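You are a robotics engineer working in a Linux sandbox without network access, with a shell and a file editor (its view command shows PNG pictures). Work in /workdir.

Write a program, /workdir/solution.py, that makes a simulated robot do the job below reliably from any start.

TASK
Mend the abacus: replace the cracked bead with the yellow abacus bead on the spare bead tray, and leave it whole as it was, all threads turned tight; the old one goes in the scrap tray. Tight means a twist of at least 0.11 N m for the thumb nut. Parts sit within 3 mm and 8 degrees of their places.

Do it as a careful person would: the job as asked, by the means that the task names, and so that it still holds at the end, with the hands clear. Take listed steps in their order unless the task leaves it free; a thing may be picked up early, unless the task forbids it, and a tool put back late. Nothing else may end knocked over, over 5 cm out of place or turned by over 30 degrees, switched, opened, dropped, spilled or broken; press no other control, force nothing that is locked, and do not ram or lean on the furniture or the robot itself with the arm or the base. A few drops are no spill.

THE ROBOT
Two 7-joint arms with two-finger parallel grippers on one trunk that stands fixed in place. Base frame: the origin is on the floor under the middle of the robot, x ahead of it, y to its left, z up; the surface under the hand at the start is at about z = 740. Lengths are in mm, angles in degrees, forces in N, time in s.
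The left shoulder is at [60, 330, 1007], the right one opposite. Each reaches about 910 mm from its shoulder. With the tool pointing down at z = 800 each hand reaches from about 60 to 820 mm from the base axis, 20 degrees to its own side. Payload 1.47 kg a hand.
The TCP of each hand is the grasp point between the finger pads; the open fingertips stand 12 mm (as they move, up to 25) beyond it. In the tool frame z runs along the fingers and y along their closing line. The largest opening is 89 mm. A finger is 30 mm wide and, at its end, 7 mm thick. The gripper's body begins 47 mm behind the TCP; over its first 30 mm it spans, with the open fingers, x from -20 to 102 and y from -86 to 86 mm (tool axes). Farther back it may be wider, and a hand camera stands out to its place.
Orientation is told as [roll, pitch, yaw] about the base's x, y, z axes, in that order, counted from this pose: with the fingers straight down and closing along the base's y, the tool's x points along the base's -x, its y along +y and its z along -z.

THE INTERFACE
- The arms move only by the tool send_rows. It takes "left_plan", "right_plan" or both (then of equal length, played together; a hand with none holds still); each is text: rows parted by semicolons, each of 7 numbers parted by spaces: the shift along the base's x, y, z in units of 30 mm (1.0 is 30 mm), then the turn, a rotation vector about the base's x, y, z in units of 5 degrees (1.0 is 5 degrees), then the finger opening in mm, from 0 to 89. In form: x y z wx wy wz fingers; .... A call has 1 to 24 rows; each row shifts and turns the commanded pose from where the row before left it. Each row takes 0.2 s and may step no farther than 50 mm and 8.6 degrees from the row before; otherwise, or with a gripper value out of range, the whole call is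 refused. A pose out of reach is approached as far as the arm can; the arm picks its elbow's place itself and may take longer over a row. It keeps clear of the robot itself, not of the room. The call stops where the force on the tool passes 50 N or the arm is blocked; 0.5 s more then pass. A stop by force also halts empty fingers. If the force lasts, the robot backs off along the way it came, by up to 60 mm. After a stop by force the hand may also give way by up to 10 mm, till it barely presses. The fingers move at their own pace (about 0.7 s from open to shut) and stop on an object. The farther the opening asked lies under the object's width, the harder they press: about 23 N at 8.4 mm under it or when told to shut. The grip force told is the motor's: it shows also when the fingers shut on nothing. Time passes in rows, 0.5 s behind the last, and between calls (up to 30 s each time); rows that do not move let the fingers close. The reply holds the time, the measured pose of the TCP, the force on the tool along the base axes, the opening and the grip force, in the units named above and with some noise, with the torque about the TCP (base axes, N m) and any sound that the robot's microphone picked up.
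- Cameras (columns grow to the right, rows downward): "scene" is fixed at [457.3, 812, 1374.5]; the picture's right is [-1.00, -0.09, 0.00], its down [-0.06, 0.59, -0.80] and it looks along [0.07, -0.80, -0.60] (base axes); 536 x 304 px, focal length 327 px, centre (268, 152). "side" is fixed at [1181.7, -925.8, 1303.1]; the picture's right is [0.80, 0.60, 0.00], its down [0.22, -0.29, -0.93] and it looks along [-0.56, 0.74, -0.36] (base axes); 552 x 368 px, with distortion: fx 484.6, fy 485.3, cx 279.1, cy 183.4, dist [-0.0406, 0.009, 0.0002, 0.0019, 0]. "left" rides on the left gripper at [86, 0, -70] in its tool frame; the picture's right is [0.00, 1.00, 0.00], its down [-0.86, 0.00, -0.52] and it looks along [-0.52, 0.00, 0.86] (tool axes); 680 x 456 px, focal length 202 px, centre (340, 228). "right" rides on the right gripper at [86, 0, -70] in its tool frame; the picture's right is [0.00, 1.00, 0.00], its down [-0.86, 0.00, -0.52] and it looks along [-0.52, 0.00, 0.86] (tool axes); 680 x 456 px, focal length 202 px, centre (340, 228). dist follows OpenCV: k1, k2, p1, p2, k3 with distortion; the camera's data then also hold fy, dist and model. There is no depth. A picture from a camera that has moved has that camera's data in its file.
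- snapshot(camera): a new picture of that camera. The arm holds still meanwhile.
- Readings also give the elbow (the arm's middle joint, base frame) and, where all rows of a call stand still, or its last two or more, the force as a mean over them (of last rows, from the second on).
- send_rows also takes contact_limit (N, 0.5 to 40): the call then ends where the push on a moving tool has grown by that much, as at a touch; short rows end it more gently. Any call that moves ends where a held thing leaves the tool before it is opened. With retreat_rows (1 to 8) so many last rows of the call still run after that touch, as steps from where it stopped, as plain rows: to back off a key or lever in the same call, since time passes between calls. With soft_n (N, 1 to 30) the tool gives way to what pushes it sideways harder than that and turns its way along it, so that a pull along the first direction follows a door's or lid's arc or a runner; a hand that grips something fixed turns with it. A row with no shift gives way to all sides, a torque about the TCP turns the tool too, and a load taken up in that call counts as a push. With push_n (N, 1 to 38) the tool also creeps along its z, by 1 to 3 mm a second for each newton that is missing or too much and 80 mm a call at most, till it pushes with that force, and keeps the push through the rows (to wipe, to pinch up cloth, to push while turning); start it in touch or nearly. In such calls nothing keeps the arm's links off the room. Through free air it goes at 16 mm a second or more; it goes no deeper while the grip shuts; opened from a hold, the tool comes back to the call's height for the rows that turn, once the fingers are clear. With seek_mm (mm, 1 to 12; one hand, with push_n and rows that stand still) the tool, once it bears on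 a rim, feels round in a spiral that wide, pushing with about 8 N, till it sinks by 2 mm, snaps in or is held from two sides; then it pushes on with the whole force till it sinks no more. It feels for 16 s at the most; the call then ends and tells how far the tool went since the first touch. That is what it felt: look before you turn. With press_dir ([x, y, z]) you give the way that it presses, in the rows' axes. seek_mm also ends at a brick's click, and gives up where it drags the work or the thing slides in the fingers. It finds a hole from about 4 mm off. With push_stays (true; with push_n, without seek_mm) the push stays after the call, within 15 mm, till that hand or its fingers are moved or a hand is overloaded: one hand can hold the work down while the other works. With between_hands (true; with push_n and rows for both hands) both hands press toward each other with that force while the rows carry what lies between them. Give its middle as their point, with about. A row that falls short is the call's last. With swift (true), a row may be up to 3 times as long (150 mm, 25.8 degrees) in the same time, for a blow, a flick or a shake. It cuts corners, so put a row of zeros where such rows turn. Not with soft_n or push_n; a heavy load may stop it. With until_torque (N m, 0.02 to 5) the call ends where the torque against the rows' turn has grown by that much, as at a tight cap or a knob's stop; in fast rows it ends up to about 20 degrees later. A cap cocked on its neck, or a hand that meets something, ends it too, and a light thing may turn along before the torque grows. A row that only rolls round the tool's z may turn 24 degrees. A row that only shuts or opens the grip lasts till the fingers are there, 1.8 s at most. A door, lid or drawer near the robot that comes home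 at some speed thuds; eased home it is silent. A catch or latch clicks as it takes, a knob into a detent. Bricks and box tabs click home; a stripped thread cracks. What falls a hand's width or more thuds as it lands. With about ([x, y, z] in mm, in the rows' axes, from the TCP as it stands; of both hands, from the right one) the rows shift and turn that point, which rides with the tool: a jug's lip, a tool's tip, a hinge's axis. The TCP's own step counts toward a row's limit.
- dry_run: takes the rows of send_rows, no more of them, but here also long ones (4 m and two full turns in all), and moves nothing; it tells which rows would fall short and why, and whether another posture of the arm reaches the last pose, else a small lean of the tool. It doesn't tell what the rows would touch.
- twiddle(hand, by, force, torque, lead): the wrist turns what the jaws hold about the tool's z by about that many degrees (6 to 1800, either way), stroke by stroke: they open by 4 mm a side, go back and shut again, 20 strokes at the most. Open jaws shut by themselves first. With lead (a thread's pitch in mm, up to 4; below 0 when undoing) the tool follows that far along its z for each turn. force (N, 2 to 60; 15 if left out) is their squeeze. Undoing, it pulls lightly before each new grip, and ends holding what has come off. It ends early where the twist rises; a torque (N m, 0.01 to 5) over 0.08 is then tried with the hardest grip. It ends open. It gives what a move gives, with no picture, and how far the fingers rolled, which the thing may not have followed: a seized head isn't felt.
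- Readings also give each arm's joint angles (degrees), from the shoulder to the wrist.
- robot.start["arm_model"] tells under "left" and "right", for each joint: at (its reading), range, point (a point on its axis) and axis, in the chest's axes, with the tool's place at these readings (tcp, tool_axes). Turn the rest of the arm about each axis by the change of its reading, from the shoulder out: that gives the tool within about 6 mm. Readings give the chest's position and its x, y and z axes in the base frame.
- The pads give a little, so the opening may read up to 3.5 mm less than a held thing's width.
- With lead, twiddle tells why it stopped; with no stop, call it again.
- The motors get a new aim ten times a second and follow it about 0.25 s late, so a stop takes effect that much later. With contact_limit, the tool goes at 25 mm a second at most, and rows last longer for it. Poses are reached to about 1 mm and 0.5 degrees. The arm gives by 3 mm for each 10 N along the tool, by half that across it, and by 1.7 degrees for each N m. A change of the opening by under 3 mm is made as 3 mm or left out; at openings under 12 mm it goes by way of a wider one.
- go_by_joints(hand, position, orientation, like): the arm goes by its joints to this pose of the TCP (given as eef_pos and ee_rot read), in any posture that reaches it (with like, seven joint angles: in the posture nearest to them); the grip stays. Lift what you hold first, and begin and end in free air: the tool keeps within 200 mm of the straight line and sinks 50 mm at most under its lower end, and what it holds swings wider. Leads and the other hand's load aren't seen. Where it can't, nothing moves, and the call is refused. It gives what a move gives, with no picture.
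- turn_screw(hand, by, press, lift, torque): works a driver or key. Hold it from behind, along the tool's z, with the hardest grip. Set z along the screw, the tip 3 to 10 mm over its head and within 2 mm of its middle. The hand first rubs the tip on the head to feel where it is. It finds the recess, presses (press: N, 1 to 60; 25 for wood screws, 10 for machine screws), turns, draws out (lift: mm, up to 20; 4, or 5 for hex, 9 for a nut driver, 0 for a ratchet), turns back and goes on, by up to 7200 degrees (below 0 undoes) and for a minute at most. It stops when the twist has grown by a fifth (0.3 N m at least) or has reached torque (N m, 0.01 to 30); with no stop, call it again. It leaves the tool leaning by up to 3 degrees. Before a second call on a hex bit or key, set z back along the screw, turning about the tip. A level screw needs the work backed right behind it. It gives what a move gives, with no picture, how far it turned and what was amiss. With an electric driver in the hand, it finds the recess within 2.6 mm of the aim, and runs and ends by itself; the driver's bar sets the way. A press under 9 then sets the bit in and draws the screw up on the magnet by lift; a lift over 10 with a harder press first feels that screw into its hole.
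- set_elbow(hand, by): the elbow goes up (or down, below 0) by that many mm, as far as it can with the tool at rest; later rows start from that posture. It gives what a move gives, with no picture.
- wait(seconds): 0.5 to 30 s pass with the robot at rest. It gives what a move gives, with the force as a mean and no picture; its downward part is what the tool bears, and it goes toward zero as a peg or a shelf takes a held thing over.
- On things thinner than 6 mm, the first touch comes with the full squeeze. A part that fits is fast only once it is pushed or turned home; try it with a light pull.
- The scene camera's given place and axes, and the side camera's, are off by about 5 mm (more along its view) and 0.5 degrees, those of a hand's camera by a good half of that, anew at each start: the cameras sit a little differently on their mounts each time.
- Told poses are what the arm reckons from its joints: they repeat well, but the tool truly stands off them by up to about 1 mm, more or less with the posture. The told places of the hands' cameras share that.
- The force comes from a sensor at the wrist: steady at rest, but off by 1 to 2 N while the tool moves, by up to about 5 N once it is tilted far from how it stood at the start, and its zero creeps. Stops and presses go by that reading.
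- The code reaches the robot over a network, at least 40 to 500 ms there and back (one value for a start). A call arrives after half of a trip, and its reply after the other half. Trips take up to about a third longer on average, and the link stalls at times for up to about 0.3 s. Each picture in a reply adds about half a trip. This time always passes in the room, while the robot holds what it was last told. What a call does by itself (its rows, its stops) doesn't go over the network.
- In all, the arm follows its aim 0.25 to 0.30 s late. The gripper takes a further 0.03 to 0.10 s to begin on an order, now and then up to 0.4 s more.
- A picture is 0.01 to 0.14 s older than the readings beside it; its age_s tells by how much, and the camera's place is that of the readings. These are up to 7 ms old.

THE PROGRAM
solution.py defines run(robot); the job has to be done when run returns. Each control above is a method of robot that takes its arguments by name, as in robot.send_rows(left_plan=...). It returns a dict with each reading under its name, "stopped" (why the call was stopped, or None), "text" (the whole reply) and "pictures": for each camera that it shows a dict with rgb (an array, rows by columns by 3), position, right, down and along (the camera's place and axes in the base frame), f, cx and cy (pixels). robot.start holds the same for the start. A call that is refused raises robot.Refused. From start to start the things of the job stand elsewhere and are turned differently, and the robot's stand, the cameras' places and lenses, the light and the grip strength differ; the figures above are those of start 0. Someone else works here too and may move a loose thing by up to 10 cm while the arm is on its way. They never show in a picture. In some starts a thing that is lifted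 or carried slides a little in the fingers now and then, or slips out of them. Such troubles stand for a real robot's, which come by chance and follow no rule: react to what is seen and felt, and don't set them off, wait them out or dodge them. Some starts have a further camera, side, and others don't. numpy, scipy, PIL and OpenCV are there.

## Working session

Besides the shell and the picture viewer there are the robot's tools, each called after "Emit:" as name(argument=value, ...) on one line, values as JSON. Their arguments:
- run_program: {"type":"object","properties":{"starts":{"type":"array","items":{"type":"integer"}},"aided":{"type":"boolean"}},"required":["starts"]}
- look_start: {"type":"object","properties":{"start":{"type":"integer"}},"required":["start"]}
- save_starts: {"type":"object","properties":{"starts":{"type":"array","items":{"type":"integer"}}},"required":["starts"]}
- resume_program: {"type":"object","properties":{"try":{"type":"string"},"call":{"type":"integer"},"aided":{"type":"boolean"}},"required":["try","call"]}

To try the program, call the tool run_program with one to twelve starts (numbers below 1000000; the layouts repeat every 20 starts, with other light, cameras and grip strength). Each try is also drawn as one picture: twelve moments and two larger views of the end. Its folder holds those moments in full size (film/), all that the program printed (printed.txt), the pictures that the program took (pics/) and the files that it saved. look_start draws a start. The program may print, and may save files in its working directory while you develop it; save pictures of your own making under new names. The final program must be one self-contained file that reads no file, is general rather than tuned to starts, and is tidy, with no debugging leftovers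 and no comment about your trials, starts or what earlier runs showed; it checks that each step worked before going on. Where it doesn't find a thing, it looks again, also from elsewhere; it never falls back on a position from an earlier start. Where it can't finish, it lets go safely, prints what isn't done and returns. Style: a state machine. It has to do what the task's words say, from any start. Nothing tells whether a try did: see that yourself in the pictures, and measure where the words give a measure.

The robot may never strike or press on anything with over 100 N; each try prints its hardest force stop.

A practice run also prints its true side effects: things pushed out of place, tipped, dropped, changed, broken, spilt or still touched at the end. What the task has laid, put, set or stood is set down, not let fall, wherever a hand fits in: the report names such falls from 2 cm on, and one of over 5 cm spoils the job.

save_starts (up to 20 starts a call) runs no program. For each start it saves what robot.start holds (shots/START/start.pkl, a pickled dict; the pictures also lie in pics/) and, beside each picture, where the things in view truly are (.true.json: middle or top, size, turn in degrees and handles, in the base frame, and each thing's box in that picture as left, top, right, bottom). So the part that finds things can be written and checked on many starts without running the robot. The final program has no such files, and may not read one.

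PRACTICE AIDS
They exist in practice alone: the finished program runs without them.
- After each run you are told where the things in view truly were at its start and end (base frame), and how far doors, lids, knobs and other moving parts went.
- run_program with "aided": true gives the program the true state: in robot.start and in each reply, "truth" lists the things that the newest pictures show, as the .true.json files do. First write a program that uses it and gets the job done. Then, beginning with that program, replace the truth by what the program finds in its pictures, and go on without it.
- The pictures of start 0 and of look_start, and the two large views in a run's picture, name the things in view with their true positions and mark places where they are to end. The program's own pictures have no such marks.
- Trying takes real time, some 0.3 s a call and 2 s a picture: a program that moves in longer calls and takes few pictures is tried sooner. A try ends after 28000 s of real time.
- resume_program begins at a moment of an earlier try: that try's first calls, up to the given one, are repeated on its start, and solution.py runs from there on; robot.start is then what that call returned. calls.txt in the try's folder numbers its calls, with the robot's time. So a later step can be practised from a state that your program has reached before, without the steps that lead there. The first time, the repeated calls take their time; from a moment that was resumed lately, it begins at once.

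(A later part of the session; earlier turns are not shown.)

View /workdir/runs/023_start13/film.png

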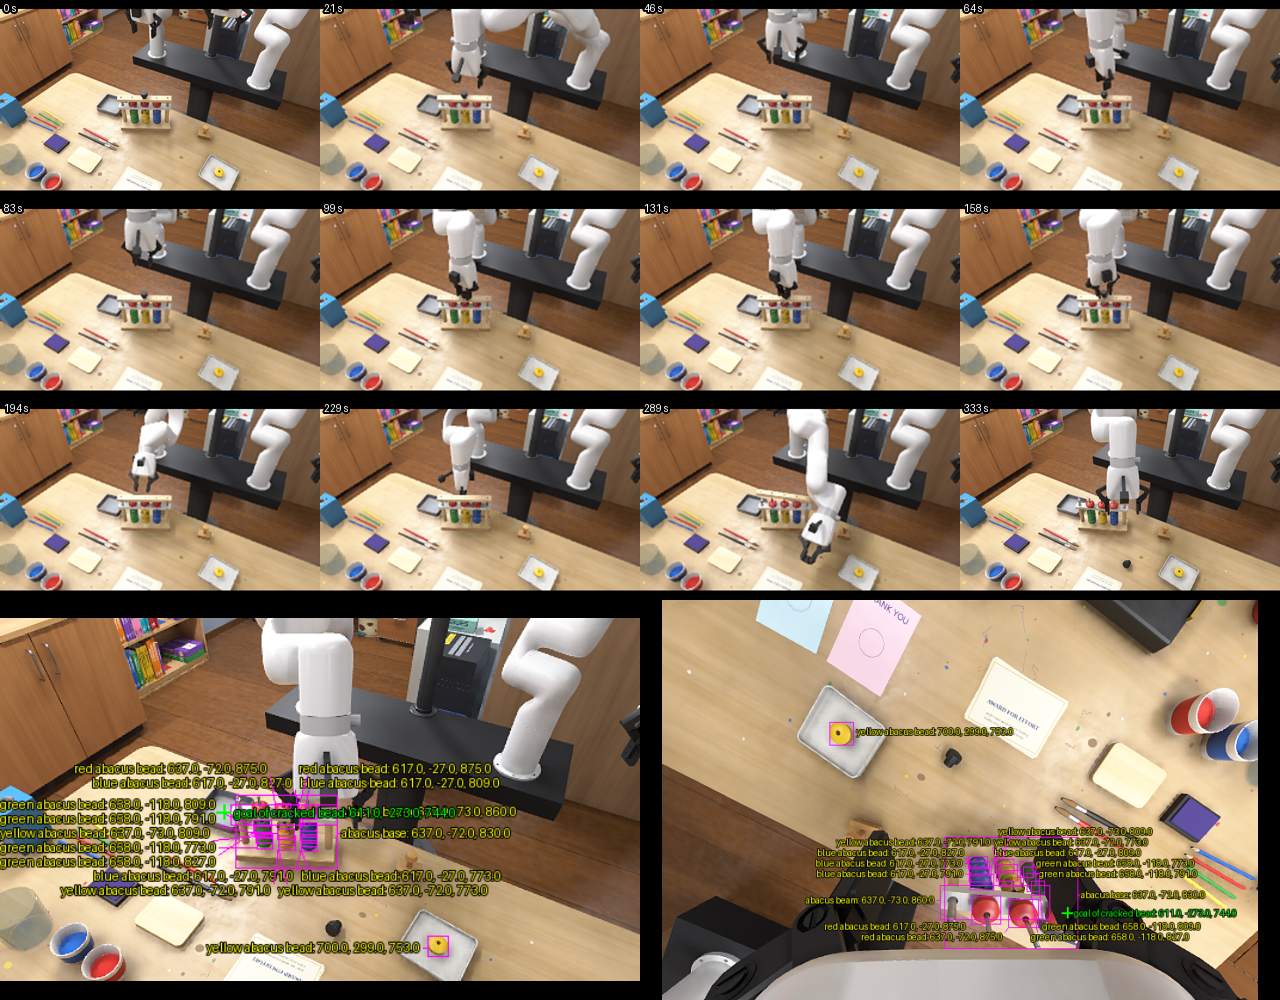

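```bash
cd /workdir; ls; wc -l src/*; cat src/h_job.py
```

```text
calls.py
dev.py
e1.py
e2.py
e3.py
e4.py
e5.py
e6.py
e7.py
ed.py
held.py
lib0.py
m1.py
mk.sh
mont.py
ortho.py
pics
runs
shots
shots.py
solution.py
src
start0
summ.py
t1.py
t10.py
t11.py
t12.py
t13.py
t14.py
t15.py
t16.py
t17.py
t18.py
t19.py
t2.py
t20.py
t21.py
t22.py
t23.py
t24.py
t25.py
t26.py
t27.py
t3.py
t4.py
t5.py
t6.py
t7.py
t8.py
t9.py
v
x0.py
x1.py
x2.py
x3.py
  193 src/a_geom.py
  273 src/b_view.py
  188 src/c_find.py
  128 src/d_parts.py
  243 src/e_arm.py
  162 src/f_bench.py
   74 src/g_plan.py
  640 src/h_job.py
   65 src/z_dev.py
 1966 total


# ---------------------------------------------------------------- the job

class State(Enum):
    (PLAN, FIND_ABACUS, SURVEY, FETCH_CLOSER, UNSCREW, TAKE_OFF, PARK, PERCH, SCRAP, LOCATE, PICK_UP, STAND_UP,
     PUT_ON, SCREW_DOWN, PUT_BACK, CHECK, RECOVER, GIVE_UP, DONE) = range(19)


STROKE = 2 * WRIST_RANGE
MOST_STROKES = 14
THREAD_ANGLE = 360 * THREAD_LENGTH
TIGHT_TWIST = 0.18
LEAST_BITE = 6.5
TIPPING_TILT = 60.0
ATTEMPTS = 7


class Job:
    """The state machine.  Each state is the method of its name and returns the next; a Setback leads to RECOVER."""

    def __init__(self, robot):
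        self.link = Link(robot)
        self.arms = [Arm(self.link, side) for side in SHOULDERS]
        self.bench = Bench()
        self.start_views = [View(picture) for picture in robot.start['pictures'].values()]
        self.arm = self.part = None
        self.abacus_lost = True
        self.undone = 0.0          # how far the nut is turned back from its seat
        self.tight = True
        self.fetched = np.zeros(3)
        self.visits = Counter()
        self.attempt = 0           # how often the present state has been entered for the present part

    def run(self):
        state = State.PLAN
        while state is not State.DONE:
            self.visits[state, self.part] += 1
            self.attempt = self.visits[state, self.part]
            if state is not State.PLAN and self.attempt > ATTEMPTS * (3 if state is State.RECOVER else 1):
                state = State.GIVE_UP
            try:
                state = getattr(self, state.name.lower())()
            except Setback as setback:
                self.note(state, setback)
                state = State.RECOVER

    def note(self, state, setback):
        print(f'{state.name.lower()}: {setback}')
        if isinstance(setback, Slipped) and self.bench.held:
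            self.lose(self.bench.held)

    # ------------------------------------------------------------ states

    def plan(self):
        """Choose the next step from where the parts are."""
        bench = self.bench
        self.part = bench.held
        if self.abacus_lost:
            return State.FIND_ABACUS
        if self.part and self.part.lean:
            return State.STAND_UP
        if self.part and bench.cracked.place is not Place.ABACUS and self.delivers(self.arm, self.part):
            return State.SCRAP if self.part is bench.cracked else State.PUT_ON
        if self.part:
            fresh = self.part in bench.reds and self.visits[State.PERCH, self.part] < 2
            return State.PERCH if fresh else State.PARK
        if bench.scrap_tray is None or bench.spare.pose is None:
            return State.SURVEY
        if bench.at(Place.UNKNOWN):
            self.part = bench.at(Place.UNKNOWN)[0]
            return State.LOCATE
        if bench.cracked.place is Place.ABACUS:
            self.part = bench.at(Place.ABACUS)[0]
            if self.part is not bench.nut:
                return State.TAKE_OFF
            return State.UNSCREW if any(map(self.serves_all, self.arms)) else State.FETCH_CLOSER
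        for self.part in [bench.cracked, bench.spare] + bench.upper_parts[::-1]:
            if self.part.place is Place.TABLE:
                return State.PICK_UP
        if not self.tight:
            return State.SCREW_DOWN
        return State.PUT_BACK if self.fetched.any() else State.CHECK

    def find_abacus(self):
        """Go and look closely wherever the abacus may be; a held bar would hide it from straight above."""
        self.take_over(self.arm or self.arms[0])
        arm = self.arm
        for rough in self.abacus_guesses():
            if self.start_views:
                arm.square_up(rough.p)
                self.start_views = None
            facing = arm.facing(rough.p)
            aside = 110 * arm.outward * towards(facing + 90) * isinstance(self.bench.held, Bar)
            if self.bench.measure_abacus(arm.look_from(at_height(rough.p + aside, 1040), facing, 15), rough):
                self.abacus_lost = False
                return State.PLAN
        raise Setback('the abacus is not to be seen')

    def survey(self):
        """Chart the table, and find the scrap tray and the spare bead."""
        for arm in self.arms:
            if self.use(arm):
                self.look_around()
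            if self.bench.scrap_tray is not None and self.bench.spare.pose is not None:
                return State.PLAN
        raise Setback(f'the {"scrap tray" if self.bench.scrap_tray is None else "spare bead"} is not to be seen')

    def fetch_closer(self):
        """Bring an abacus that stands too far off within reach."""
        ends = np.array([part.tcp(self.bench.seat(part, CLEAR_OF_RODS), 0) for part in self.bench.upper_parts])

        def cost_of(shifts):
            stretch = np.max([spare_reach(arm.side, ends + shifts[:, None]).min(axis=1) for arm in self.arms], axis=0)
            return np.where(stretch > REACH_MARGIN + 8, np.linalg.norm(shifts, axis=1), np.inf)

        shift = free_shift(self.bench, cost_of)
        if shift is None:
            raise Setback('there is no room for the abacus within reach')
        self.carry_abacus(shift)
        return State.PLAN

    def put_back(self):
        shift = free_shift(self.bench, lambda shifts: np.linalg.norm(shifts + self.fetched, axis=1))
        if shift is not None and np.linalg.norm(shift) > 5:
            self.carry_abacus(-self.fetched if np.linalg.norm(shift + self.fetched) < 8 else shift)
        self.fetched = np.zeros(3)
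        return State.PLAN

    def unscrew(self):
        nut = self.bench.nut
        self.use(self.choose(self.serves_all))
        arm = self.arm
        self.keep_spots()
        self.grip_on_abacus(nut, arm.facing(self.bench.abacus.p) - WRIST_RANGE)
        self.tight, resting, strokes = False, arm.pose.p, 0
        while not (self.undone > THREAD_ANGLE / 2 and self.nut_lifts()):
            if strokes == MOST_STROKES:
                raise Setback('the nut does not come off')
            if strokes:
                self.regrip_nut(-STROKE)
            guard = {'until_torque': 0.08} if self.undone == THREAD_ANGLE else {}
            if arm.roll(STROKE, push_n=3, **guard):
                raise Setback('the hand was stopped while undoing the nut')
            self.wind_nut(STROKE)
            arm.relax()
            resting, strokes = arm.pose.p, strokes + 1
        self.lift_off(nut, Pose.upright(self.bench.seat(nut), arm.heading - 90), resting)
        return State.PLAN

    def take_off(self):
        bench, part = self.bench, self.part
        fitting = self.serves_all if part in bench.upper_parts else lambda arm: self.delivers(arm, part)
        self.use(self.choose(lambda arm: self.serves(arm, part), fitting))
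        self.grip_on_abacus(part, seat_heading(bench, self.arm, part))
        part.turn = min(part.turns, key=lambda angle: abs(wrap(self.arm.heading - bench.abacus.yaw - angle)))
        self.lift_off(part, Pose.upright(bench.seat(part), self.arm.heading - 90), self.arm.pose.p)
        self.check_bite(part, bench.seat(part), Place.ABACUS)
        return State.PLAN

    def park(self):
        """Set the held part down on free table: to keep it, or to pass it to the other arm."""
        bench, part, arm = self.bench, self.part, self.arm
        passing = bench.cracked.place is not Place.ABACUS and not self.delivers(arm, part)
        arms = [arm] + [other for other in self.arms if passing and other is not arm and self.attempt <= ATTEMPTS]
        for _ in range(4):
            if part.spot is None or not arm.reaches(part.tcp(part.spot.p, part.spot.yaw + 90) + 60 * UP,
                                                    part.spot.yaw + 90, part.tilt):
                part.spot = free_spot(bench, arms, part, bench.room(part))
            heading = arm.unwound(part.spot.yaw + 90, part.spot.p)
            self.watch(arm.look_over(part.spot.p, heading, part.tilt))
            foot, part.spot = part.spot.p, None
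            if spot_clearance(part, bench.room(part), foot[None], heading)[0] > 4:
                self.set_down(part, foot, heading)
                return State.PLAN
        raise Setback(f'no free place for the {part.name} holds good')

    def perch(self):
        """Set the held red bead on the parked rail, if that can be done."""
        bench, part, arm, rail = self.bench, self.part, self.arm, self.bench.rail
        foot = lambda: rail.pose([0, rail.stations[bench.reds.index(part)], BAR_HEIGHT])
        heading = arm.unwound(rail.pose.yaw + 90, foot())
        if abs(heading - arm.facing(foot())) < 120 and arm.reaches(part.tcp(foot(), heading) + 60 * UP):
            view = self.watch(arm.look_over(foot(), heading, 0))
            if bench.measure_lying(rail, [view], 6):
                self.set_down(part, foot(), heading)
        return State.PLAN

    def scrap(self):
        bench, part = self.bench, self.part
        self.find_scrap_tray()
        heading = self.scrap_heading(self.arm)
        if heading is None:
            return State.PLAN
        self.set_down(part, bench.scrap_tray + TRAY_FLOOR * UP, heading)
        self.check_scrap()
        return State.PLAN

    def locate(self):
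        """Look for a part that is not where it was: on its seat, round the last place known, then everywhere."""
        bench, part = self.bench, self.part
        vacant, part.lean = part is not bench.cracked or bench.spare.place is not Place.ABACUS, 0
        if vacant and apart(part.pose.p, bench.seat(part)) < 120 and self.seated(part):
            part.place = Place.ABACUS
            return State.PLAN
        self.arm.fingers(89)
        for view in self.views_of(part.pose.p):
            if bench.sight(part, view, view.camera.p, 1.2 * (view.camera.p[2] - TABLE), fallen=True):
                return State.PLAN
        raise Setback(f'the {part.name} is not to be seen')

    def pick_up(self):
        """Take a part from the table, with the fingers as far down as they go."""
        bench, part = self.bench, self.part

        def heading_of(arm, least=-np.inf):
            room = bench.room(part, tray=part.pose.p if part is bench.spare else None)
            return table_heading(arm, part, part.pose, room, least)

        self.use(self.choose(lambda arm: heading_of(arm) is not None,
                             lambda arm: self.attempt < 3 or heading_of(arm, 5) is not None,
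                             lambda arm: self.delivers(arm, part)))
        arm = self.arm
        arm.fingers(part.opening)
        overview = arm.look_over(part.pose.p, heading_of(arm), part.tilt)
        if not bench.sight(part, overview, part.pose.p, 125):
            part.place = Place.UNKNOWN
            raise Setback(f'the {part.name} is no longer there')
        bench.chart(overview)
        heading, yaw = heading_of(arm), part.pose.yaw
        if heading is None:
            raise Setback(f'the {part.name} lies out of reach')
        grip = lambda up: (part.tcp(part.pose.p, heading) + up * UP, heading + wrap(part.pose.yaw - yaw), part.tilt)
        arm.travel(*grip(60))
        close_view, lean = arm.look(), part.lean
        if self.visits[State.LOCATE, part] and bench.sight(part, close_view, part.pose.p, 45, fallen=True):
            if part.lean != lean or abs(wrap(part.pose.yaw - yaw)) > 30:
                raise Setback(f'the {part.name} lies otherwise than it seemed')
        self.look_at_lying(part, [overview, close_view], 8)
        arm.move(*grip(42))
        if arm.slide(grip(9)[0]):
            arm.feel(grip(-6)[0], step=2.0)
        if arm.pose.p[2] > part.level + part.shoulder + fingertip(part.width) - LEAST_BITE + part.tilt / 10:
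            raise Setback(f'the fingers met something above the {part.name}')
        arm.move(arm.aim.p + (fingertip(part.width) - fingertip(part.opening) + 0.8) * UP)
        self.look_at_lying(part, [arm.look()], 3)
        arm.grasp(part.width)
        self.hold(part, Pose.upright(part.pose.p, arm.heading - 90), arm.pose.p)
        arm.move(arm.aim.p + 35 * UP, step=12)
        self.check_bite(part, part.pose.p, Place.TABLE)
        return State.PLAN

    def stand_up(self):
        """Let go of a toppled part on the table with the hand leaning, which tips it towards upright."""
        part, arm, tipped = self.part, self.arm, copy(self.part)
        tipped.tilt = TIPPING_TILT
        spot = free_spot(self.bench, [arm], tipped, self.bench.room(part))
        arm.travel(spot.p + 60 * UP, arm.unwound(spot.yaw + 90, spot.p), TIPPING_TILT)
        if not arm.feel(spot.p + 12 * UP, step=3.0):
            raise Setback(f'the {part.name} did not touch down')
        self.let_go(part, Place.TABLE)
        self.lose(part)
        return State.PLAN

    def put_on(self):
        """Thread the held part onto its rods and let go of it on its seat.  After two misses it is taken up afresh."""
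        bench, part, arm = self.bench, self.part, self.arm
        if self.attempt % 3 == 0:
            return State.PARK
        is_nut = part is bench.nut
        heading = arm.facing(bench.abacus.p) + WRIST_RANGE if is_nut else seat_heading(bench, arm, part)
        yaw = bench.abacus.yaw
        over_seat = lambda height: tool_for(part, bench.seat(part, height), heading + wrap(bench.abacus.yaw - yaw))
        point, heading_now, tilt = over_seat(CLEAR_OF_RODS + 18)
        nearer_side = heading_now + np.copysign(90, wrap(heading_now - arm.facing(point)))
        aside = -60 * towards(heading_now) if part.tilt else 45 * towards(nearer_side)
        self.look_at_abacus(arm.look_from(point + aside, heading_now, tilt))
        arm.move(*over_seat(CLEAR_OF_RODS + 18))
        arm.move(*over_seat(CLEAR_OF_RODS - 2))
        (bench.measure_held if isinstance(part, Bar) else self.look_at_abacus)(arm.look())
        arm.move(*over_seat(CLEAR_OF_RODS - 3))
        self.lower_onto(part, over_seat(part.seat[2])[0][2])
        if is_nut:
            self.start_nut()
        self.let_go(part, Place.ABACUS)
        self.lose(part, bench.seat(part))
        if not self.seated(part):
            raise Setback(f'the {part.name} is not on its seat')
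        part.place = Place.ABACUS
        return State.PLAN

    def screw_down(self):
        nut = self.bench.nut
        self.use(self.choose(lambda arm: self.serves(arm, nut)))
        arm = self.arm
        self.grip_on_abacus(nut, arm.facing(self.bench.abacus.p) + WRIST_RANGE)
< truncated lines 364-380 >
...ay."""
        self.part = self.bench.cracked
        self.check_scrap()
        self.arm.rest()
        print('The abacus is mended: the spare bead is on, the nut is tight and the cracked bead is in the scrap tray.')
        return State.DONE

    def recover(self):
        """Get the hand out of whatever it was doing."""
        arm = self.arm
        if not self.bench.held and arm.grip == 0:
            arm.fingers(self.part.seat_opening if self.part else 45)
        arm.aim = arm.pose
        top = TABLE + CLEAR_OF_RODS + 32
        if arm.aim.p[2] < top - 3 and not arm.slide(arm.within_reach(at_height(arm.aim.p, top), arm.heading, arm.tilt)):
            if self.bench.held and apart(arm.aim.p, self.bench.seat(self.bench.held)) < 25:
                self.let_go(self.bench.held, Place.ABACUS)
            raise Setback('the hand does not come free')
        arm.rise()
        if arm.awkward:
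            arm.square_up(arm.aim.p)
        return State.PLAN

    def give_up(self):
        bench = self.bench
        for step in (self.recover, self.set_load_down, self.recover):
            try:
                step()
            except Setback as setback:
                self.note(State.GIVE_UP, setback)
        wanted = {part: Place.SCRAP_TRAY if part is bench.cracked else Place.ABACUS for part in bench.parts}
        left = [f'the {part.name} is not in its place' for part in bench.parts if part.place is not wanted[part]]
        print('Not done:', '; '.join(left + ['the nut is not tight'] * (not self.tight)) or 'the last check')
        return State.DONE

    # ------------------------------------------------------------ which arm

    def serves(self, arm, part):
        return seat_heading(self.bench, arm, part) is not None

    def serves_all(self, arm):
        return all(self.serves(arm, part) for part in self.bench.upper_parts)

    def scrap_heading(self, arm):
        bench = self.bench
        room = bench.room(bench.cracked, bench.scrap_tray)
        return table_heading(arm, bench.cracked, Pose(bench.scrap_tray), room, least=3)

    def delivers(self, arm, part):
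        return self.scrap_heading(arm) is not None if part is self.bench.cracked else self.serves(arm, part)

    def choose(self, *needs):
        """The arm that meets the needs, the first of which is a must; the one at work if both do."""
        arm = min(self.arms, key=lambda arm: [not need(arm) for need in needs] + [arm is not self.arm])
        if not needs[0](arm):
            raise Setback('neither arm reaches there')
        return arm

    def take_over(self, arm):
        """Make that arm the one at work, with the other out of its way."""
        if arm is not self.arm:
            next(other for other in self.arms if other is not arm).rest()
            self.arm = arm
            if self.bench.abacus is not None:
                arm.square_up(self.bench.abacus.p)

    def use(self, arm):
        """Put that arm to work; the first time, its camera is calibrated and it looks round.  Tells if it was ready."""
        self.take_over(arm)
        ready = arm.calibrated
        if not ready:
            self.calibrate_camera()
            self.look_around()
        return ready

    # ------------------------------------------------------------ looking

    def calibrate_camera(self):
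        arm, bench = self.arm, self.bench
        place, facing = bench.abacus.p, arm.facing(bench.abacus.p)
        views = [arm.look_from(at_height(place, 1040), facing, 15)]
        self.abacus_lost = not bench.measure_abacus(views[0], bench.abacus)
        if self.abacus_lost:
            raise Setback('the abacus has moved')
        views += [arm.look_from(at_height(place, z), facing + swing, tilt)
                  for swing, z, tilt in ((-125, 1000, 0), (-45, 985, 35), (45, 985, 0), (125, 1000, 0))]
        found = calibrate(views, bench.abacus_shape(), bench.abacus)
        if found is None:
            raise Setback('the views of the abacus do not agree')
        (arm.mount, bench.abacus), arm.calibrated = found, True
        for view in views:
            self.take_in(view)

    def look_around(self):
        self.arm.fingers(50)
        for view in self.arm.look_around():
            self.take_in(view)

    def take_in(self, view):
        bench = self.bench
        if bench.spare.pose is None:
            bench.sight(bench.spare, view, view.camera.p, 1.1 * (view.camera.p[2] - TABLE))
        bench.sight_scrap_tray(view)
        bench.chart(view)

    def abacus_guesses(self):
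        """Where it last stood, then what searches of wide views suggest."""
        scene = lambda: View(self.link.call('snapshot', camera='scene')['pictures']['scene'])
        if self.bench.abacus is not None:
            yield self.bench.abacus
        if self.start_views:
            yield from search_abacus(self.start_views)[:2]
        yield from search_abacus([scene(), self.arm.look()])[:2]
        for view in self.arm.look_around():
            yield from search_abacus([scene(), view])[:2]

    def views_of(self, point):
        """Views of a place from several sides, then of the whole table."""
        for swing in (0, -80, 80):
            yield self.arm.look_over(point, self.arm.facing(point) + swing, 20)
        for arm in [self.arm] if self.bench.held else sorted(self.arms, key=lambda arm: arm is not self.arm):
            self.use(arm)
            yield from arm.look_around()

    def watch(self, view):
        self.bench.measure_held(view)
        self.bench.chart(view)
        return view

    def look_at_abacus(self, view):
        self.bench.measure_held(view)
        self.abacus_lost = not self.bench.measure_abacus(view)
        if self.abacus_lost:
            raise Setback('the abacus has moved')
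        return view

    def look_at_lying(self, part, views, reach):
        if not self.bench.measure_lying(part, views, reach):
            raise Setback(f'the {part.name} has moved')

    def seated(self, part, within=3.0):
        """Whether the part is seen on its seat, from here or from another side."""
        arm, bench = self.arm, self.bench
        foot, heading, tilt = bench.seat(part), arm.heading, arm.tilt
        for swing, lean in ((heading - arm.facing(foot), tilt), (0, 30), (-50, 30), (50, 30)):
            heading = arm.facing(foot) + swing
            view = self.look_at_abacus(arm.look_from(at_height(foot, TRAVEL) - 2 * lean * towards(heading), heading, lean))
            height = bench.height_over_seat(part, view)
            if height is not None and height <= within:
                return True
        return False

    def find_scrap_tray(self):
        bench = self.bench
        for view in self.views_of(bench.scrap_tray):
            bench.measure_held(view)
            if bench.sight_scrap_tray(view):
                bench.chart(view)
                return view
        raise Setback('the scrap tray is not to be seen')

    def check_scrap(self):
        bench, part = self.bench, self.bench.cracked
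        view = self.find_scrap_tray()
        if not bench.sight(part, view, bench.scrap_tray, 125):
            part.place = Place.UNKNOWN
            raise Setback('the cracked bead is not to be seen in the scrap tray')
        if part.place is not Place.SCRAP_TRAY:
            raise Setback('the cracked bead lies beside the scrap tray')

    # ------------------------------------------------------------ handling

    def keep_spots(self):
        """Share the free table out among the parts before any comes off, the long ones first."""
        bench = self.bench
        for part in (bench.rail, bench.beam, bench.nut):
            if part.spot is None and part.place is Place.ABACUS:
                part.spot = free_spot(bench, [self.arm], part, bench.room(part))

    def grip_on_abacus(self, part, heading):
        arm, bench = self.arm, self.bench
        arm.fingers(part.seat_opening)
        yaw = bench.abacus.yaw
        grip = lambda height: (part.tcp(bench.seat(part, height), heading), heading + wrap(bench.abacus.yaw - yaw), part.tilt)
        above = max(CLEAR_OF_RODS, part.seat[2] + 25)
        self.look_at_abacus(arm.look_from(grip(above + 20)[0] - 2 * part.tilt * towards(heading), heading, part.tilt))
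        near = min(above, part.seat[2] + 45)
        arm.move(arm.within_reach(*grip(above)), *grip(above)[1:])
        if near < above and arm.feel(grip(near)[0]):
            raise Setback(f'the hand met something above the {part.name}')
        self.look_at_abacus(arm.look())
        arm.move(arm.within_reach(*grip(near - 2)), *grip(near)[1:])
        if not arm.slide(grip(None)[0]) and arm.pose.p[2] > grip(None)[0][2] + 2:
            raise Setback(f'the fingers met something above the {part.name}')
        self.look_at_abacus(arm.look())
        arm.grasp(part.width)

    def hold(self, part, pose, tcp):
        """Note the part as held; it stood at pose when the TCP was at that point."""
        part.in_hand, part.place = Pose(tcp, self.arm.pose.R).inverse() * pose, Place.HAND
        part.in_hand.p[1] = 0.0

    def lose(self, part, point=None):
        pose = self.arm.pose * part.in_hand
        part.pose, part.place = Pose.upright(at_height(pose.p if point is None else point, TABLE), pose.yaw), Place.UNKNOWN

    def lift_off(self, part, pose, tcp):
        self.hold(part, pose, tcp)
        if not self.arm.slide(at_height(self.arm.aim.p, tcp[2] + CLEAR_OF_RODS - part.seat[2])):
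            raise Setback(f'the {part.name} sticks on its rods')

    def check_bite(self, part, foot, place):
        """Look at the part just lifted from there; if it has slid far down the fingers, put it back."""
        self.bench.measure_held(self.arm.look())
        if part.bite < LEAST_BITE and self.attempt < 4:
            self.lower_onto(part, tool_for(part, foot, self.arm.heading)[0][2])
            self.let_go(part, place)
            raise Setback(f'the {part.name} slid in the fingers')

    def let_go(self, part, place):
        arm = self.arm
        pose = arm.pose * part.in_hand
        part.pose, part.place = Pose.upright(pose.p, pose.yaw), place
        arm.fingers(part.seat_opening if place is Place.ABACUS else part.opening)
        arm.aim = Pose(arm.pose.p, arm.aim.R)
        if not arm.slide(arm.aim.p + 22 * UP):
            raise Setback(f'the fingers do not come free of the {part.name}')
        arm.rise(TABLE + CLEAR_OF_RODS + 30)

    def set_down(self, part, foot, heading):
        arm = self.arm
        point, heading, tilt = tool_for(part, foot, heading)
        arm.travel(point + 45 * UP, heading, tilt)
        if not arm.slide(at_height(point, max(point[2], TABLE + fingertip(part.width)) + 9)):
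            raise Setback(f'something is in the way of the {part.name}')
        if not arm.feel(point - 14 * UP, step=2.5):
            raise Setback(f'the {part.name} did not touch down')
        self.let_go(part, Place.TABLE)
        part.pose.p[2] = foot[2]

    def set_load_down(self):
        self.part = self.bench.held
        if self.part:
            self.park()

    def lower_onto(self, part, level):
        """Lower the held part till it rests with the TCP at about that level, slowly past the tips of the rods."""
        arm = self.arm
        above = lambda: arm.pose.p[2] - level
        for goal, step, catches in ((max(RAIL_SEAT - part.seat[2], 4), 2.0, 4), (4, 4.5, 3), (-8, 1.5, 2)):
            while above() > goal + 1.5 and arm.feel(at_height(arm.aim.p, level + goal), step=step):
                if above() < (2 if catches else 6):
                    return
                if not catches:
                    raise Setback(f'the {part.name} stopped {above():.0f} mm short')
                arm.ease_down()
                catches -= 1
        raise Setback(f'the {part.name} did not come to rest')

    def wind_nut(self, angle):
        self.undone = np.clip(self.undone + angle, 0.0, THREAD_ANGLE)
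        self.bench.nut.seat[2] = NUT_SEAT + self.undone / 360

    def nut_lifts(self):
        """Whether the gripped nut follows a light pull; one that should be free is coaxed past a rub."""
        arm, resting = self.arm, self.arm.pose.p
        if not arm.feel(resting + 8 * UP, 2.5, 1.5):
            return True
        return (arm.pose.p[2] > resting[2] + 1.4 or self.undone == THREAD_ANGLE) and arm.slide(resting + 8 * UP)

    def start_nut(self):
        """Give the nut its first turn, and make sure that the thread has caught it."""
        self.arm.roll(-STROKE, push_n=3)
        self.arm.relax()
        self.wind_nut(-STROKE)
        if self.nut_lifts():
            self.wind_nut(STROKE)
            raise Setback('the thread has not caught the nut')

    def regrip_nut(self, angle):
        """Open, turn the empty hand, and grip the nut again at its present height."""
        arm, nut = self.arm, self.bench.nut
        arm.fingers(nut.width + 11)
        if arm.roll(angle, rise=self.bench.seat(nut)[2] + nut.grip_height + 1 - arm.pose.p[2]):
            raise Setback('the open fingers met something at the nut')
        zero = arm.read('wrist_torque')[2]
        arm.grasp(nut.width)
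        return zero

    def tighten(self):
        """Turn the seated nut on in small steps; tells whether the twist reached and held its mark."""
        arm = self.arm
        zero = self.regrip_nut(30 * round((arm.facing(arm.aim.p) + 30 - arm.heading) / 30) or 30)
        twist = lambda: arm.read('wrist_torque')[2] - zero
        for count in range(16):
            arm.roll(-2.0, push_n=5)
            if count == 3 and twist() < 0.05:
                break
            if twist() > TIGHT_TWIST:
                self.link.call('wait', seconds=0.5)
                if twist() > TIGHT_TWIST - 0.03:
                    return True
        return False

    def carry_abacus(self, shift):
        """Lift the whole abacus a little by its nut and set it down shifted."""
        bench, handle = self.bench, LowBead('thumb nut', nut_shape(), 'black', 0, NUT_SEAT + 12)
        handle.width, handle.seat_opening = Nut.width, Nut.opening
        places = [bench.seat(handle, CLEAR_OF_RODS + 30) + offset for offset in (0, shift)]
        self.use(self.choose(lambda arm: all(arm.reaches(place, arm.facing(place), handle.tilt) for place in places)))
        arm = self.arm
        self.grip_on_abacus(handle, arm.facing(bench.abacus.p))
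        start, before = arm.aim.p, bench.abacus
        try:
            arm.move(start + 10 * UP, step=3)
            if arm.feel(start + shift + 10 * UP, limit=4):
                raise Setback('the abacus met something')
            arm.feel(start + shift - 6 * UP, limit=5.5, step=1.5)
        finally:
            bench.abacus = before.shifted(at_height(arm.pose.p - start, 0))
            self.fetched = self.fetched + bench.abacus.p - before.p
        arm.fingers(handle.seat_opening)
        arm.slide(arm.aim.p + 25 * UP)
        self.look_at_abacus(arm.look())


def run(robot):
    Job(robot).run()
```

```bash
cd /workdir; sed -n 278,304p src/h_job.py; cat src/g_plan.py src/f_bench.py src/d_parts.py
```

```text
        arm.move(*over_seat(CLEAR_OF_RODS + 18))
        arm.move(*over_seat(CLEAR_OF_RODS - 2))
        (bench.measure_held if isinstance(part, Bar) else self.look_at_abacus)(arm.look())
        arm.move(*over_seat(CLEAR_OF_RODS - 3))
        self.lower_onto(part, over_seat(part.seat[2])[0][2])
        if is_nut:
            self.start_nut()
        self.let_go(part, Place.ABACUS)
        self.lose(part, bench.seat(part))
        if not self.seated(part):
            raise Setback(f'the {part.name} is not on its seat')
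        part.place = Place.ABACUS
        return State.PLAN

    def screw_down(self):
        nut = self.bench.nut
        self.use(self.choose(lambda arm: self.serves(arm, nut)))
        arm = self.arm
        self.grip_on_abacus(nut, arm.facing(self.bench.abacus.p) + WRIST_RANGE)
        for _ in range(MOST_STROKES):
            heading = arm.heading
            stopped = arm.roll(-STROKE, step=23.9 if self.undone > 2.5 * STROKE else 12.5, push_n=3, until_torque=0.08)
            self.wind_nut(arm.heading - heading)
            if stopped and self.tighten():
                self.wind_nut(-self.undone)
                self.let_go(nut, Place.ABACUS)
                self.tight = self.seated(nut, within=1.6)


# ---------------------------------------------------------------- choosing grips and places

def seat_heading(bench, arm, part):
    """The heading with which that arm serves the part's seat, or None."""
    foot, options = bench.seat(part, CLEAR_OF_RODS), []
    for turn_angle in part.turns:
        heading = arm.unwound(bench.abacus.yaw + turn_angle, foot)
        wound = abs(heading - arm.facing(foot))
        if wound < WRIST_RANGE - 15 - part.tilt and arm.reaches(part.tcp(foot, heading), heading, part.tilt):
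            options.append((turn_angle != part.turn, wound, heading))
    return min(options)[2] if options else None


def table_heading(arm, part, pose, room, least=-np.inf):
    """The heading that leaves that arm's hand most room at a part lying there, or None."""
    options = []
    for heading, penalty in part.headings(pose):
        heading = arm.unwound(heading, pose.p)
        wound = abs(heading - arm.facing(pose.p))
        if wound < WRIST_RANGE - 15 - part.tilt and arm.reaches(part.tcp(pose.p, heading) + 60 * UP, heading, part.tilt):
            clearances = room.clearances(part.hand_around(heading), pose.p[None]).clip(max=25)
            if clearances.min() >= least:
                options.append((clearances.min() + clearances[1:].sum() / 2 - wound / 20 - penalty, heading))
    return max(options)[1] if options else None


def spot_clearance(part, room, places, heading):
    outline = part.outline(Pose.upright(np.zeros(3), heading - 90))
    return np.minimum(room.clearance(np.vstack([outline, part.hand_around(heading)]), places),
                      room.inland(outline, places) - 20)


def free_spot(bench, arms, part, room):
    """A place near the abacus where the first arm can set the part down, and where all can take it up."""
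    places = Grid((250, 900), (-750, 950), 12.0).points(TABLE).reshape(-1, 3)
    places = places[(room.clearance(np.zeros((1, 3)), places) > 20) & (room.inland(np.zeros((1, 3)), places) > 30)]
    headings, costs = np.arange(-135.0, 136.0, 15.0), []
    for arm in arms:
        away = places - SHOULDERS[arm.side]
        cost = np.full((len(headings), len(places)), np.inf)
        for row, heading in zip(cost, headings):
            wound = np.abs(heading - bearing(away.T))
            stretch = np.min([spare_reach(arm.side, part.tcp(places + station * towards(heading), heading) + 60 * UP,
                                          heading, part.tilt) for station in part.stations], axis=0)
            usable = (wound < 100 - part.tilt) & (stretch > 35) & (np.hypot(*away.T[:2]) > 350 + 3 * part.tilt)
            if usable.any():
                clearance = spot_clearance(part, room, places[usable], heading)
                row[usable] = np.where(clearance > 8, wound[usable] / 10 - 3 * np.minimum(clearance, 20), np.inf)
        costs.append(cost)
    total = costs[0] + sum(cost.min(axis=0) for cost in costs[1:]) + np.linalg.norm(places - bench.abacus.p, axis=1) / 8 \
        - np.minimum(room.inland(np.zeros((1, 3)), places), 160) / 5
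    if not np.isfinite(total).any():
        raise Setback(f'there is no room to set the {part.name} down')
    heading, place = np.unravel_index(total.argmin(), total.shape)
    return Pose.upright(places[place], headings[heading] - 90)


def tool_for(part, foot, heading):
    """The TCP, heading and tilt that stand the held part upright at foot, turned as that heading means it to be."""
    up = part.in_hand.R[:, 2]
    tilt = np.degrees(np.arctan2(up[0], -up[2]))
    heading += wrap(heading - 90 - Pose(foot, tool_axes(heading, tilt) @ part.in_hand.R).yaw, 180)
    return foot - tool_axes(heading, tilt) @ part.in_hand.p, heading, tilt


def free_shift(bench, cost_of):
    """The cheapest shift of the abacus that ends on free table; cost_of prices an array of shifts."""
    shifts = Grid.around(np.zeros(2), 160, 4.0).points(0.0).reshape(-1, 3)
    base = box_corners((-40, 0, 40), np.linspace(-110, 110, 12), (0,)) @ bench.abacus.R.T
    room, places = bench.room(abacus=False), bench.abacus.p + shifts
    cost = np.where((room.clearance(base, places) > 6) & (room.inland(base, places) > 3), cost_of(shifts), np.inf)
    return shifts[cost.argmin()] if np.isfinite(cost).any() else None


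# ---------------------------------------------------------------- what is known of the bench

NUT_SEAT, THREAD_LENGTH = RAIL_SEAT + BAR_HEIGHT, 6.5
CLEAR_OF_RODS = THREAD_TIP + 8


class Bench:
    """Where everything is, kept up to date from the pictures."""

    def __init__(self):
        low_seat = BASE_TOP + 3 * BEAD_HEIGHT
        self.nut = Nut('thumb nut', nut_shape(), 'black', 0, NUT_SEAT)
        self.rail = Rail('top rail', bar_shape(3.6, 3.6), 'warm', 0, RAIL_SEAT)
        self.beam = Bar('beam', bar_shape(4.3, 7), 'pale', 0, BEAM_SEAT)
        self.reds = [RedBead(f'{name} red bead', bead_shape('red'), 'red', y, BEAM_SEAT + BAR_HEIGHT)
                     for name, y in (('first', ROD_PITCH), ('second', 0), ('third', -ROD_PITCH))]
        self.cracked = LowBead('cracked bead', bead_shape('yellow'), 'yellow', 0, low_seat)
        self.spare = LowBead('spare bead', bead_shape('yellow'), 'yellow', 0, low_seat, Place.UNKNOWN)
        self.upper_parts = [self.nut, self.rail, *self.reds, self.beam]
        self.parts = self.upper_parts + [self.cracked, self.spare]
        self.frame, self.bounds = frame_shape(), abacus_bounds()
        self.abacus = self.scrap_tray = None
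        self.map = TableMap()

    def at(self, *places):
        return [part for part in self.parts if part.place in places]

    @property
    def held(self):
        return next(iter(self.at(Place.HAND)), None)

    def seat(self, part, height=None):
        return self.abacus(part.seat if height is None else at_height(part.seat, height))

    def abacus_shape(self, without=None):
        return self.frame + [solid for part in self.at(Place.ABACUS) if part is not without for solid in part.on_seat()]

    def load(self, view):
        return [(part.shape, view.tool * part.in_hand) for part in self.at(Place.HAND)]

    def lying(self, without=None):
        return [(part.shape, part.pose) for part in self.at(Place.TABLE, Place.SCRAP_TRAY) if part is not without]

    def covers(self, view, without=None):
        return [(self.bounds, self.abacus)] + self.load(view) + self.lying(without)

    def chart(self, view):
        self.map.update(view, self.abacus, [(self.bounds, self.abacus)] + self.load(view), self.lying())

    def room(self, part=None, tray=None, abacus=True):
        """The free space for that part, with the places kept for the others taken."""
        outlines = [other.outline(other.pose if other.place is Place.TABLE else other.spot) for other in self.parts
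                    if other is not part and (other.place is Place.TABLE or other.spot is not None)]
        if tray is None and self.scrap_tray is not None:
            outlines.append(self.scrap_tray + circle(60, 0, 0, 12))
        return self.map.room(self.abacus if abacus else None, outlines, tray)

    def measure_abacus(self, view, rough=None):
        """Bring the abacus's pose up to date; tells whether the view shows it near the place expected."""
        shapes = [self.abacus_shape()]
        shapes += [shapes[0] + part.on_seat() for part in self.at(Place.UNKNOWN) if part.pose is not None]
        start, covers = Pose.upright(at_height((rough or self.abacus).p, TABLE), (rough or self.abacus).yaw), self.load(view)
        for searches in ([] if rough else [[(4, 2)]]) + [[(25, 7), (6, 2)]]:
            for shape in shapes:
                pose = start
                for reach, swing in searches:
                    pose = capture([view], shape, pose, reach, swing, covers)
                pose, share = fit([view], shape, pose, (5, 5, 1, 0, 0, 3), covers)
                if share > 0.6:
                    self.abacus = pose
                    return True
        return False

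    def measure_held(self, view):
        """Bring the held part's pose in the hand up to date, if the view shows it well enough."""
        part = self.held
        if part is None:
            return
        pose, doubt = view.tool * part.in_hand, (1, 2 if part.tilt else 0.5, 4, 1 + part.swing, 0, part.swing / 4)
        found = fit([view], part.shape, pose, doubt)
        for enough, reach, axes in ((0.8, 10, (2, 3)), (0.6, 5, (1, 2, 3)), (0.6, 12, (1, 2, 3))):
            if found[1] < enough:
                rough = capture([view], part.shape, pose, reach, part.swing * reach / 5, axes=axes)
                other = fit([view], part.shape, rough, doubt)
                found = other if other[1] > found[1] + 0.1 else found
        if found[1] > 0.45:
            part.in_hand = view.tool.inverse() * found[0]

    def refine(self, part, views, pose, reach):
        """The exact pose of a part that lies near that one, and how well the last view shows it.
        Its height can only be told from more than one view."""
        covers = self.covers(views[-1], without=part)
        pose = capture(views[-1:], part.shape, pose, reach, part.swing, covers)
        pose, _ = fit(views, part.shape, pose, (3, 3, 5 if views[1:] else 0.5, 0, 0, part.swing), covers)
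        return pose, support(views[-1:], part.shape, pose, covers)

    def measure_lying(self, part, views, reach):
        """Bring a lying part's pose up to date; tells whether the last view shows it near the place expected."""
        ray, found = part.pose.p - views[0].camera.p, (None, 0.0)
        for lift in (0, -12, 12, 24) if views[1:] else (0,):
            if found[1] < 0.7 and part.level + lift > TABLE - 5:
                other = self.refine(part, views, part.pose.shifted(ray * lift / ray[2]), reach)
                found = other if other[1] > found[1] else found
        if found[1] > 0.5:
            part.pose = found[0]
        return found[1] > 0.5

    def stances(self, part, view, rough, leans):
        """For each way in which the part may lie near that pose: how well the view shows it, its lean and its pose."""
        kept, options = part.lean, []
        for part.lean in leans:
            for yaw in range(0, 360, 30) if part.on_side else (0,):
                pose, share = self.refine(part, [view], rough.nudged([0, 0, 0, 0, 0, yaw]), 6)
                options.append((share - 0.08 * (part.lean != 0), part.lean, pose))
        part.lean = kept
        return options

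    def sight(self, part, view, centre, reach, fallen=False):
        """Look for a part round that point; tells whether it was found.  The spare is first known by its white tray."""
        yaw, covers, found = part.pose.yaw if part.pose else 0.0, self.covers(view, without=part), []
        for rough in part.search(view, Grid.around(centre, reach, 2.0), covers):
            level = part.level if part.pose is None or apart(rough.p, part.pose.p) < 10 else TABLE
            rough = Pose.upright(at_height(rough.p, level), yaw + wrap(rough.yaw - yaw, 180) * isinstance(part, Bar))
            options = self.stances(part, view, self.perched(part, rough), part.leans if fallen else [part.lean])
            share, lean, pose = max(options, key=itemgetter(0))
            ground = pose(circle(29, 0, 0))
            white = sample(view.colour('pale'), view.project(ground[view.shows(ground, covers)]))
            near = any(spare_reach(side, pose.p + 30 * UP, bearing(pose.p - shoulder), 35) > 0
                       for side, shoulder in SHOULDERS.items())
            if near and (share > 0.68 if part.pose else share > 0.75 and white.sum() > 0.65 * max(len(white), 12)):
                found.append((share - apart(pose.p, centre) / 5000, lean, pose))
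        if found:
            _, part.lean, part.pose = max(found, key=itemgetter(0))
            scrapped = part is self.cracked and apart(part.pose.p, self.scrap_tray) < 55
            part.place = Place.SCRAP_TRAY if scrapped else Place.TABLE
        return bool(found)

    def perched(self, part, pose):
        """That pose; but a red bead seen over the parked rail lies on it, and counts as turned like it."""
        rail = self.rail
        if part in self.reds and rail.place is Place.TABLE and all(abs(rail.pose.inverse()(pose.p)[:2]) < (14, 110)):
            return Pose(at_height(pose.p, rail.level + BAR_HEIGHT), rail.pose.R)
        return pose

    def sight_scrap_tray(self, view):
        found = search_scrap_tray(view, [(self.bounds, self.abacus)] + self.load(view))
        if found is not None:
            self.scrap_tray = found
        return found is not None

    def height_over_seat(self, part, view):
        """How far above its seat the view shows the part, or None if it is not there."""
        covers = [(self.abacus_shape(without=part), self.abacus)]
        heights = np.arange(-3.0, 5.1, 0.5)
        edge_sets = [Edges(view, part.shape, Pose(self.seat(part) + z * UP, self.abacus.R), 2, covers) for z in heights]
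        scores = [edges.nearest(np.zeros(len(edges.points)), 1.0)[1].sum() / max(len(edges.points), 8)
                  for edges in edge_sets]
        best = int(np.argmax(scores))
        agree = edge_sets[best].agreement()
        return float(heights[best]) if agree.sum() > 0.5 * max(len(agree), 8) else None


# ---------------------------------------------------------------- the parts

TRAY_FLOOR = 4.0


class Place(Enum):
    ABACUS, HAND, TABLE, SCRAP_TRAY, UNKNOWN = range(5)


class Part:
    """A loose part.  Its frame has the origin in the middle of its foot; the fingers close along its x."""
    tilt, overhang = 0.0, 0.0
    leans, middle = (0,), 0.0  # how far from upright a fall may leave it, and the height of its widest piece
    turns = (90.0, -90.0)      # the hand's headings against the abacus with which it can be gripped there
    stations = (0.0,)          # where along it the hand has to fit when it lies on the table

    def __init__(self, name, shape, colour, y, z, place=Place.ABACUS):
        self.name, self.colour, self.place = name, colour, place
        self.shapes, self.lean = {lean: toppled(shape, self.middle, lean) for lean in self.leans}, 0
        self.seat = np.array([0.0, y, z])
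        self.pose = None      # where it was last known to lie
        self.in_hand = None   # its pose in the tool frame
        self.spot = None      # the place on the table that is kept for it
        self.turn = None      # the one of its turns with which it was taken off

    @property
    def shape(self):
        return self.shapes[self.lean]

    @property
    def on_side(self):
        return 0 < self.lean < 180

    @property
    def swing(self):
        """How far its turn about the vertical is searched."""
        return 15.0 if self.on_side else 0.0

    @property
    def seat_opening(self):
        return self.opening

    @property
    def level(self):
        """The height of what it lies on."""
        return TABLE + TRAY_FLOOR if self.pose is None else self.pose.p[2]

    @property
    def bite(self):
        """How far it could slide down before it left the fingertips."""
        return (fingertip(self.width) - self.in_hand(self.shoulder * UP)[2]) / np.cos(np.radians(self.tilt))

    def on_seat(self):
        return [solid.moved(Pose(self.seat)) for solid in self.shapes[0]]

    def tcp(self, foot, heading):
        """Where the TCP has to be to grip it."""
        return foot + self.grip_height * UP - self.overhang * towards(heading)

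    def hand_around(self, heading):
        """The open hand's points, from the part's foot."""
        return np.vstack([Pose(self.tcp(station * towards(heading), heading), tool_axes(heading, self.tilt))(
            hand_points(self.opening)) for station in self.stations])

    def outline(self, pose):
        """The room that it takes on the table."""
        return pose(circle(24, 0, 0, 12))

    def headings(self, pose):
        """The headings with which it can be taken from the table, and what speaks against each."""
        if self.on_side:
            return [(pose.yaw + 90, 0), (pose.yaw - 90, 30)]
        return [(heading, 0) for heading in np.arange(-180.0, 180.0, 15.0)]


class Nut(Part):
    width, shoulder, opening, grip_height = 27.6, NUT_HEIGHT, 44.0, 31.0
    leans, middle = (0, 68, 180), 19.0

    def search(self, view, grid, covers):
        return search_round(view, grid, covers, self.colour, 14, self.level + 19)


class Bead(Part):
    width, shoulder, opening = 35.0, 12.8, 52.0
    leans, middle = (0, 90), BEAD_HEIGHT / 2

    def search(self, view, grid, covers):
        return search_round(view, grid, covers, self.colour, 18, self.level + 9)


class RedBead(Bead):
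    """It is gripped deeply, with the fingertips on either side of the bar that it lies on."""
    grip_height = 19.5

    def search(self, view, grid, covers):
        return [rough for level in (TABLE, TABLE + BAR_HEIGHT)
                for rough in search_round(view, grid, covers, self.colour, 18, level + 9)]

    def headings(self, pose):
        return Bar.headings(self, pose) if pose.p[2] > TABLE + BAR_HEIGHT / 2 else super().headings(pose)


class LowBead(Bead):
    """It sits so far down its rod that the hand has to lean, with the fingers between the neighbouring beads."""
    tilt, overhang, grip_height, seat_opening = 35.0, 4.6, 30.0, 41.7
    turns = (0.0, 180.0)


class Bar(Part):
    width, shoulder, opening, grip_height, swing = 28.0, BAR_HEIGHT, 46.0, 26.0, 4.0

    def search(self, view, grid, covers):
        return search_bar(view, grid, covers, self.colour)

    def outline(self, pose):
        fingers = box_corners((-32, 32), (min(self.stations) - 15, max(self.stations) + 15), (0,))
        return pose(np.vstack([box_corners((-14, 14), np.linspace(-110, 110, 15), (0,)), fingers]))

    def headings(self, pose):
        return [(pose.yaw + 90, 0), (pose.yaw - 90, 15)]


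class Rail(Bar):
    """While it lies on the table, the red beads are kept on it."""
    stations = (72.0, 25.0, -25.0)
```

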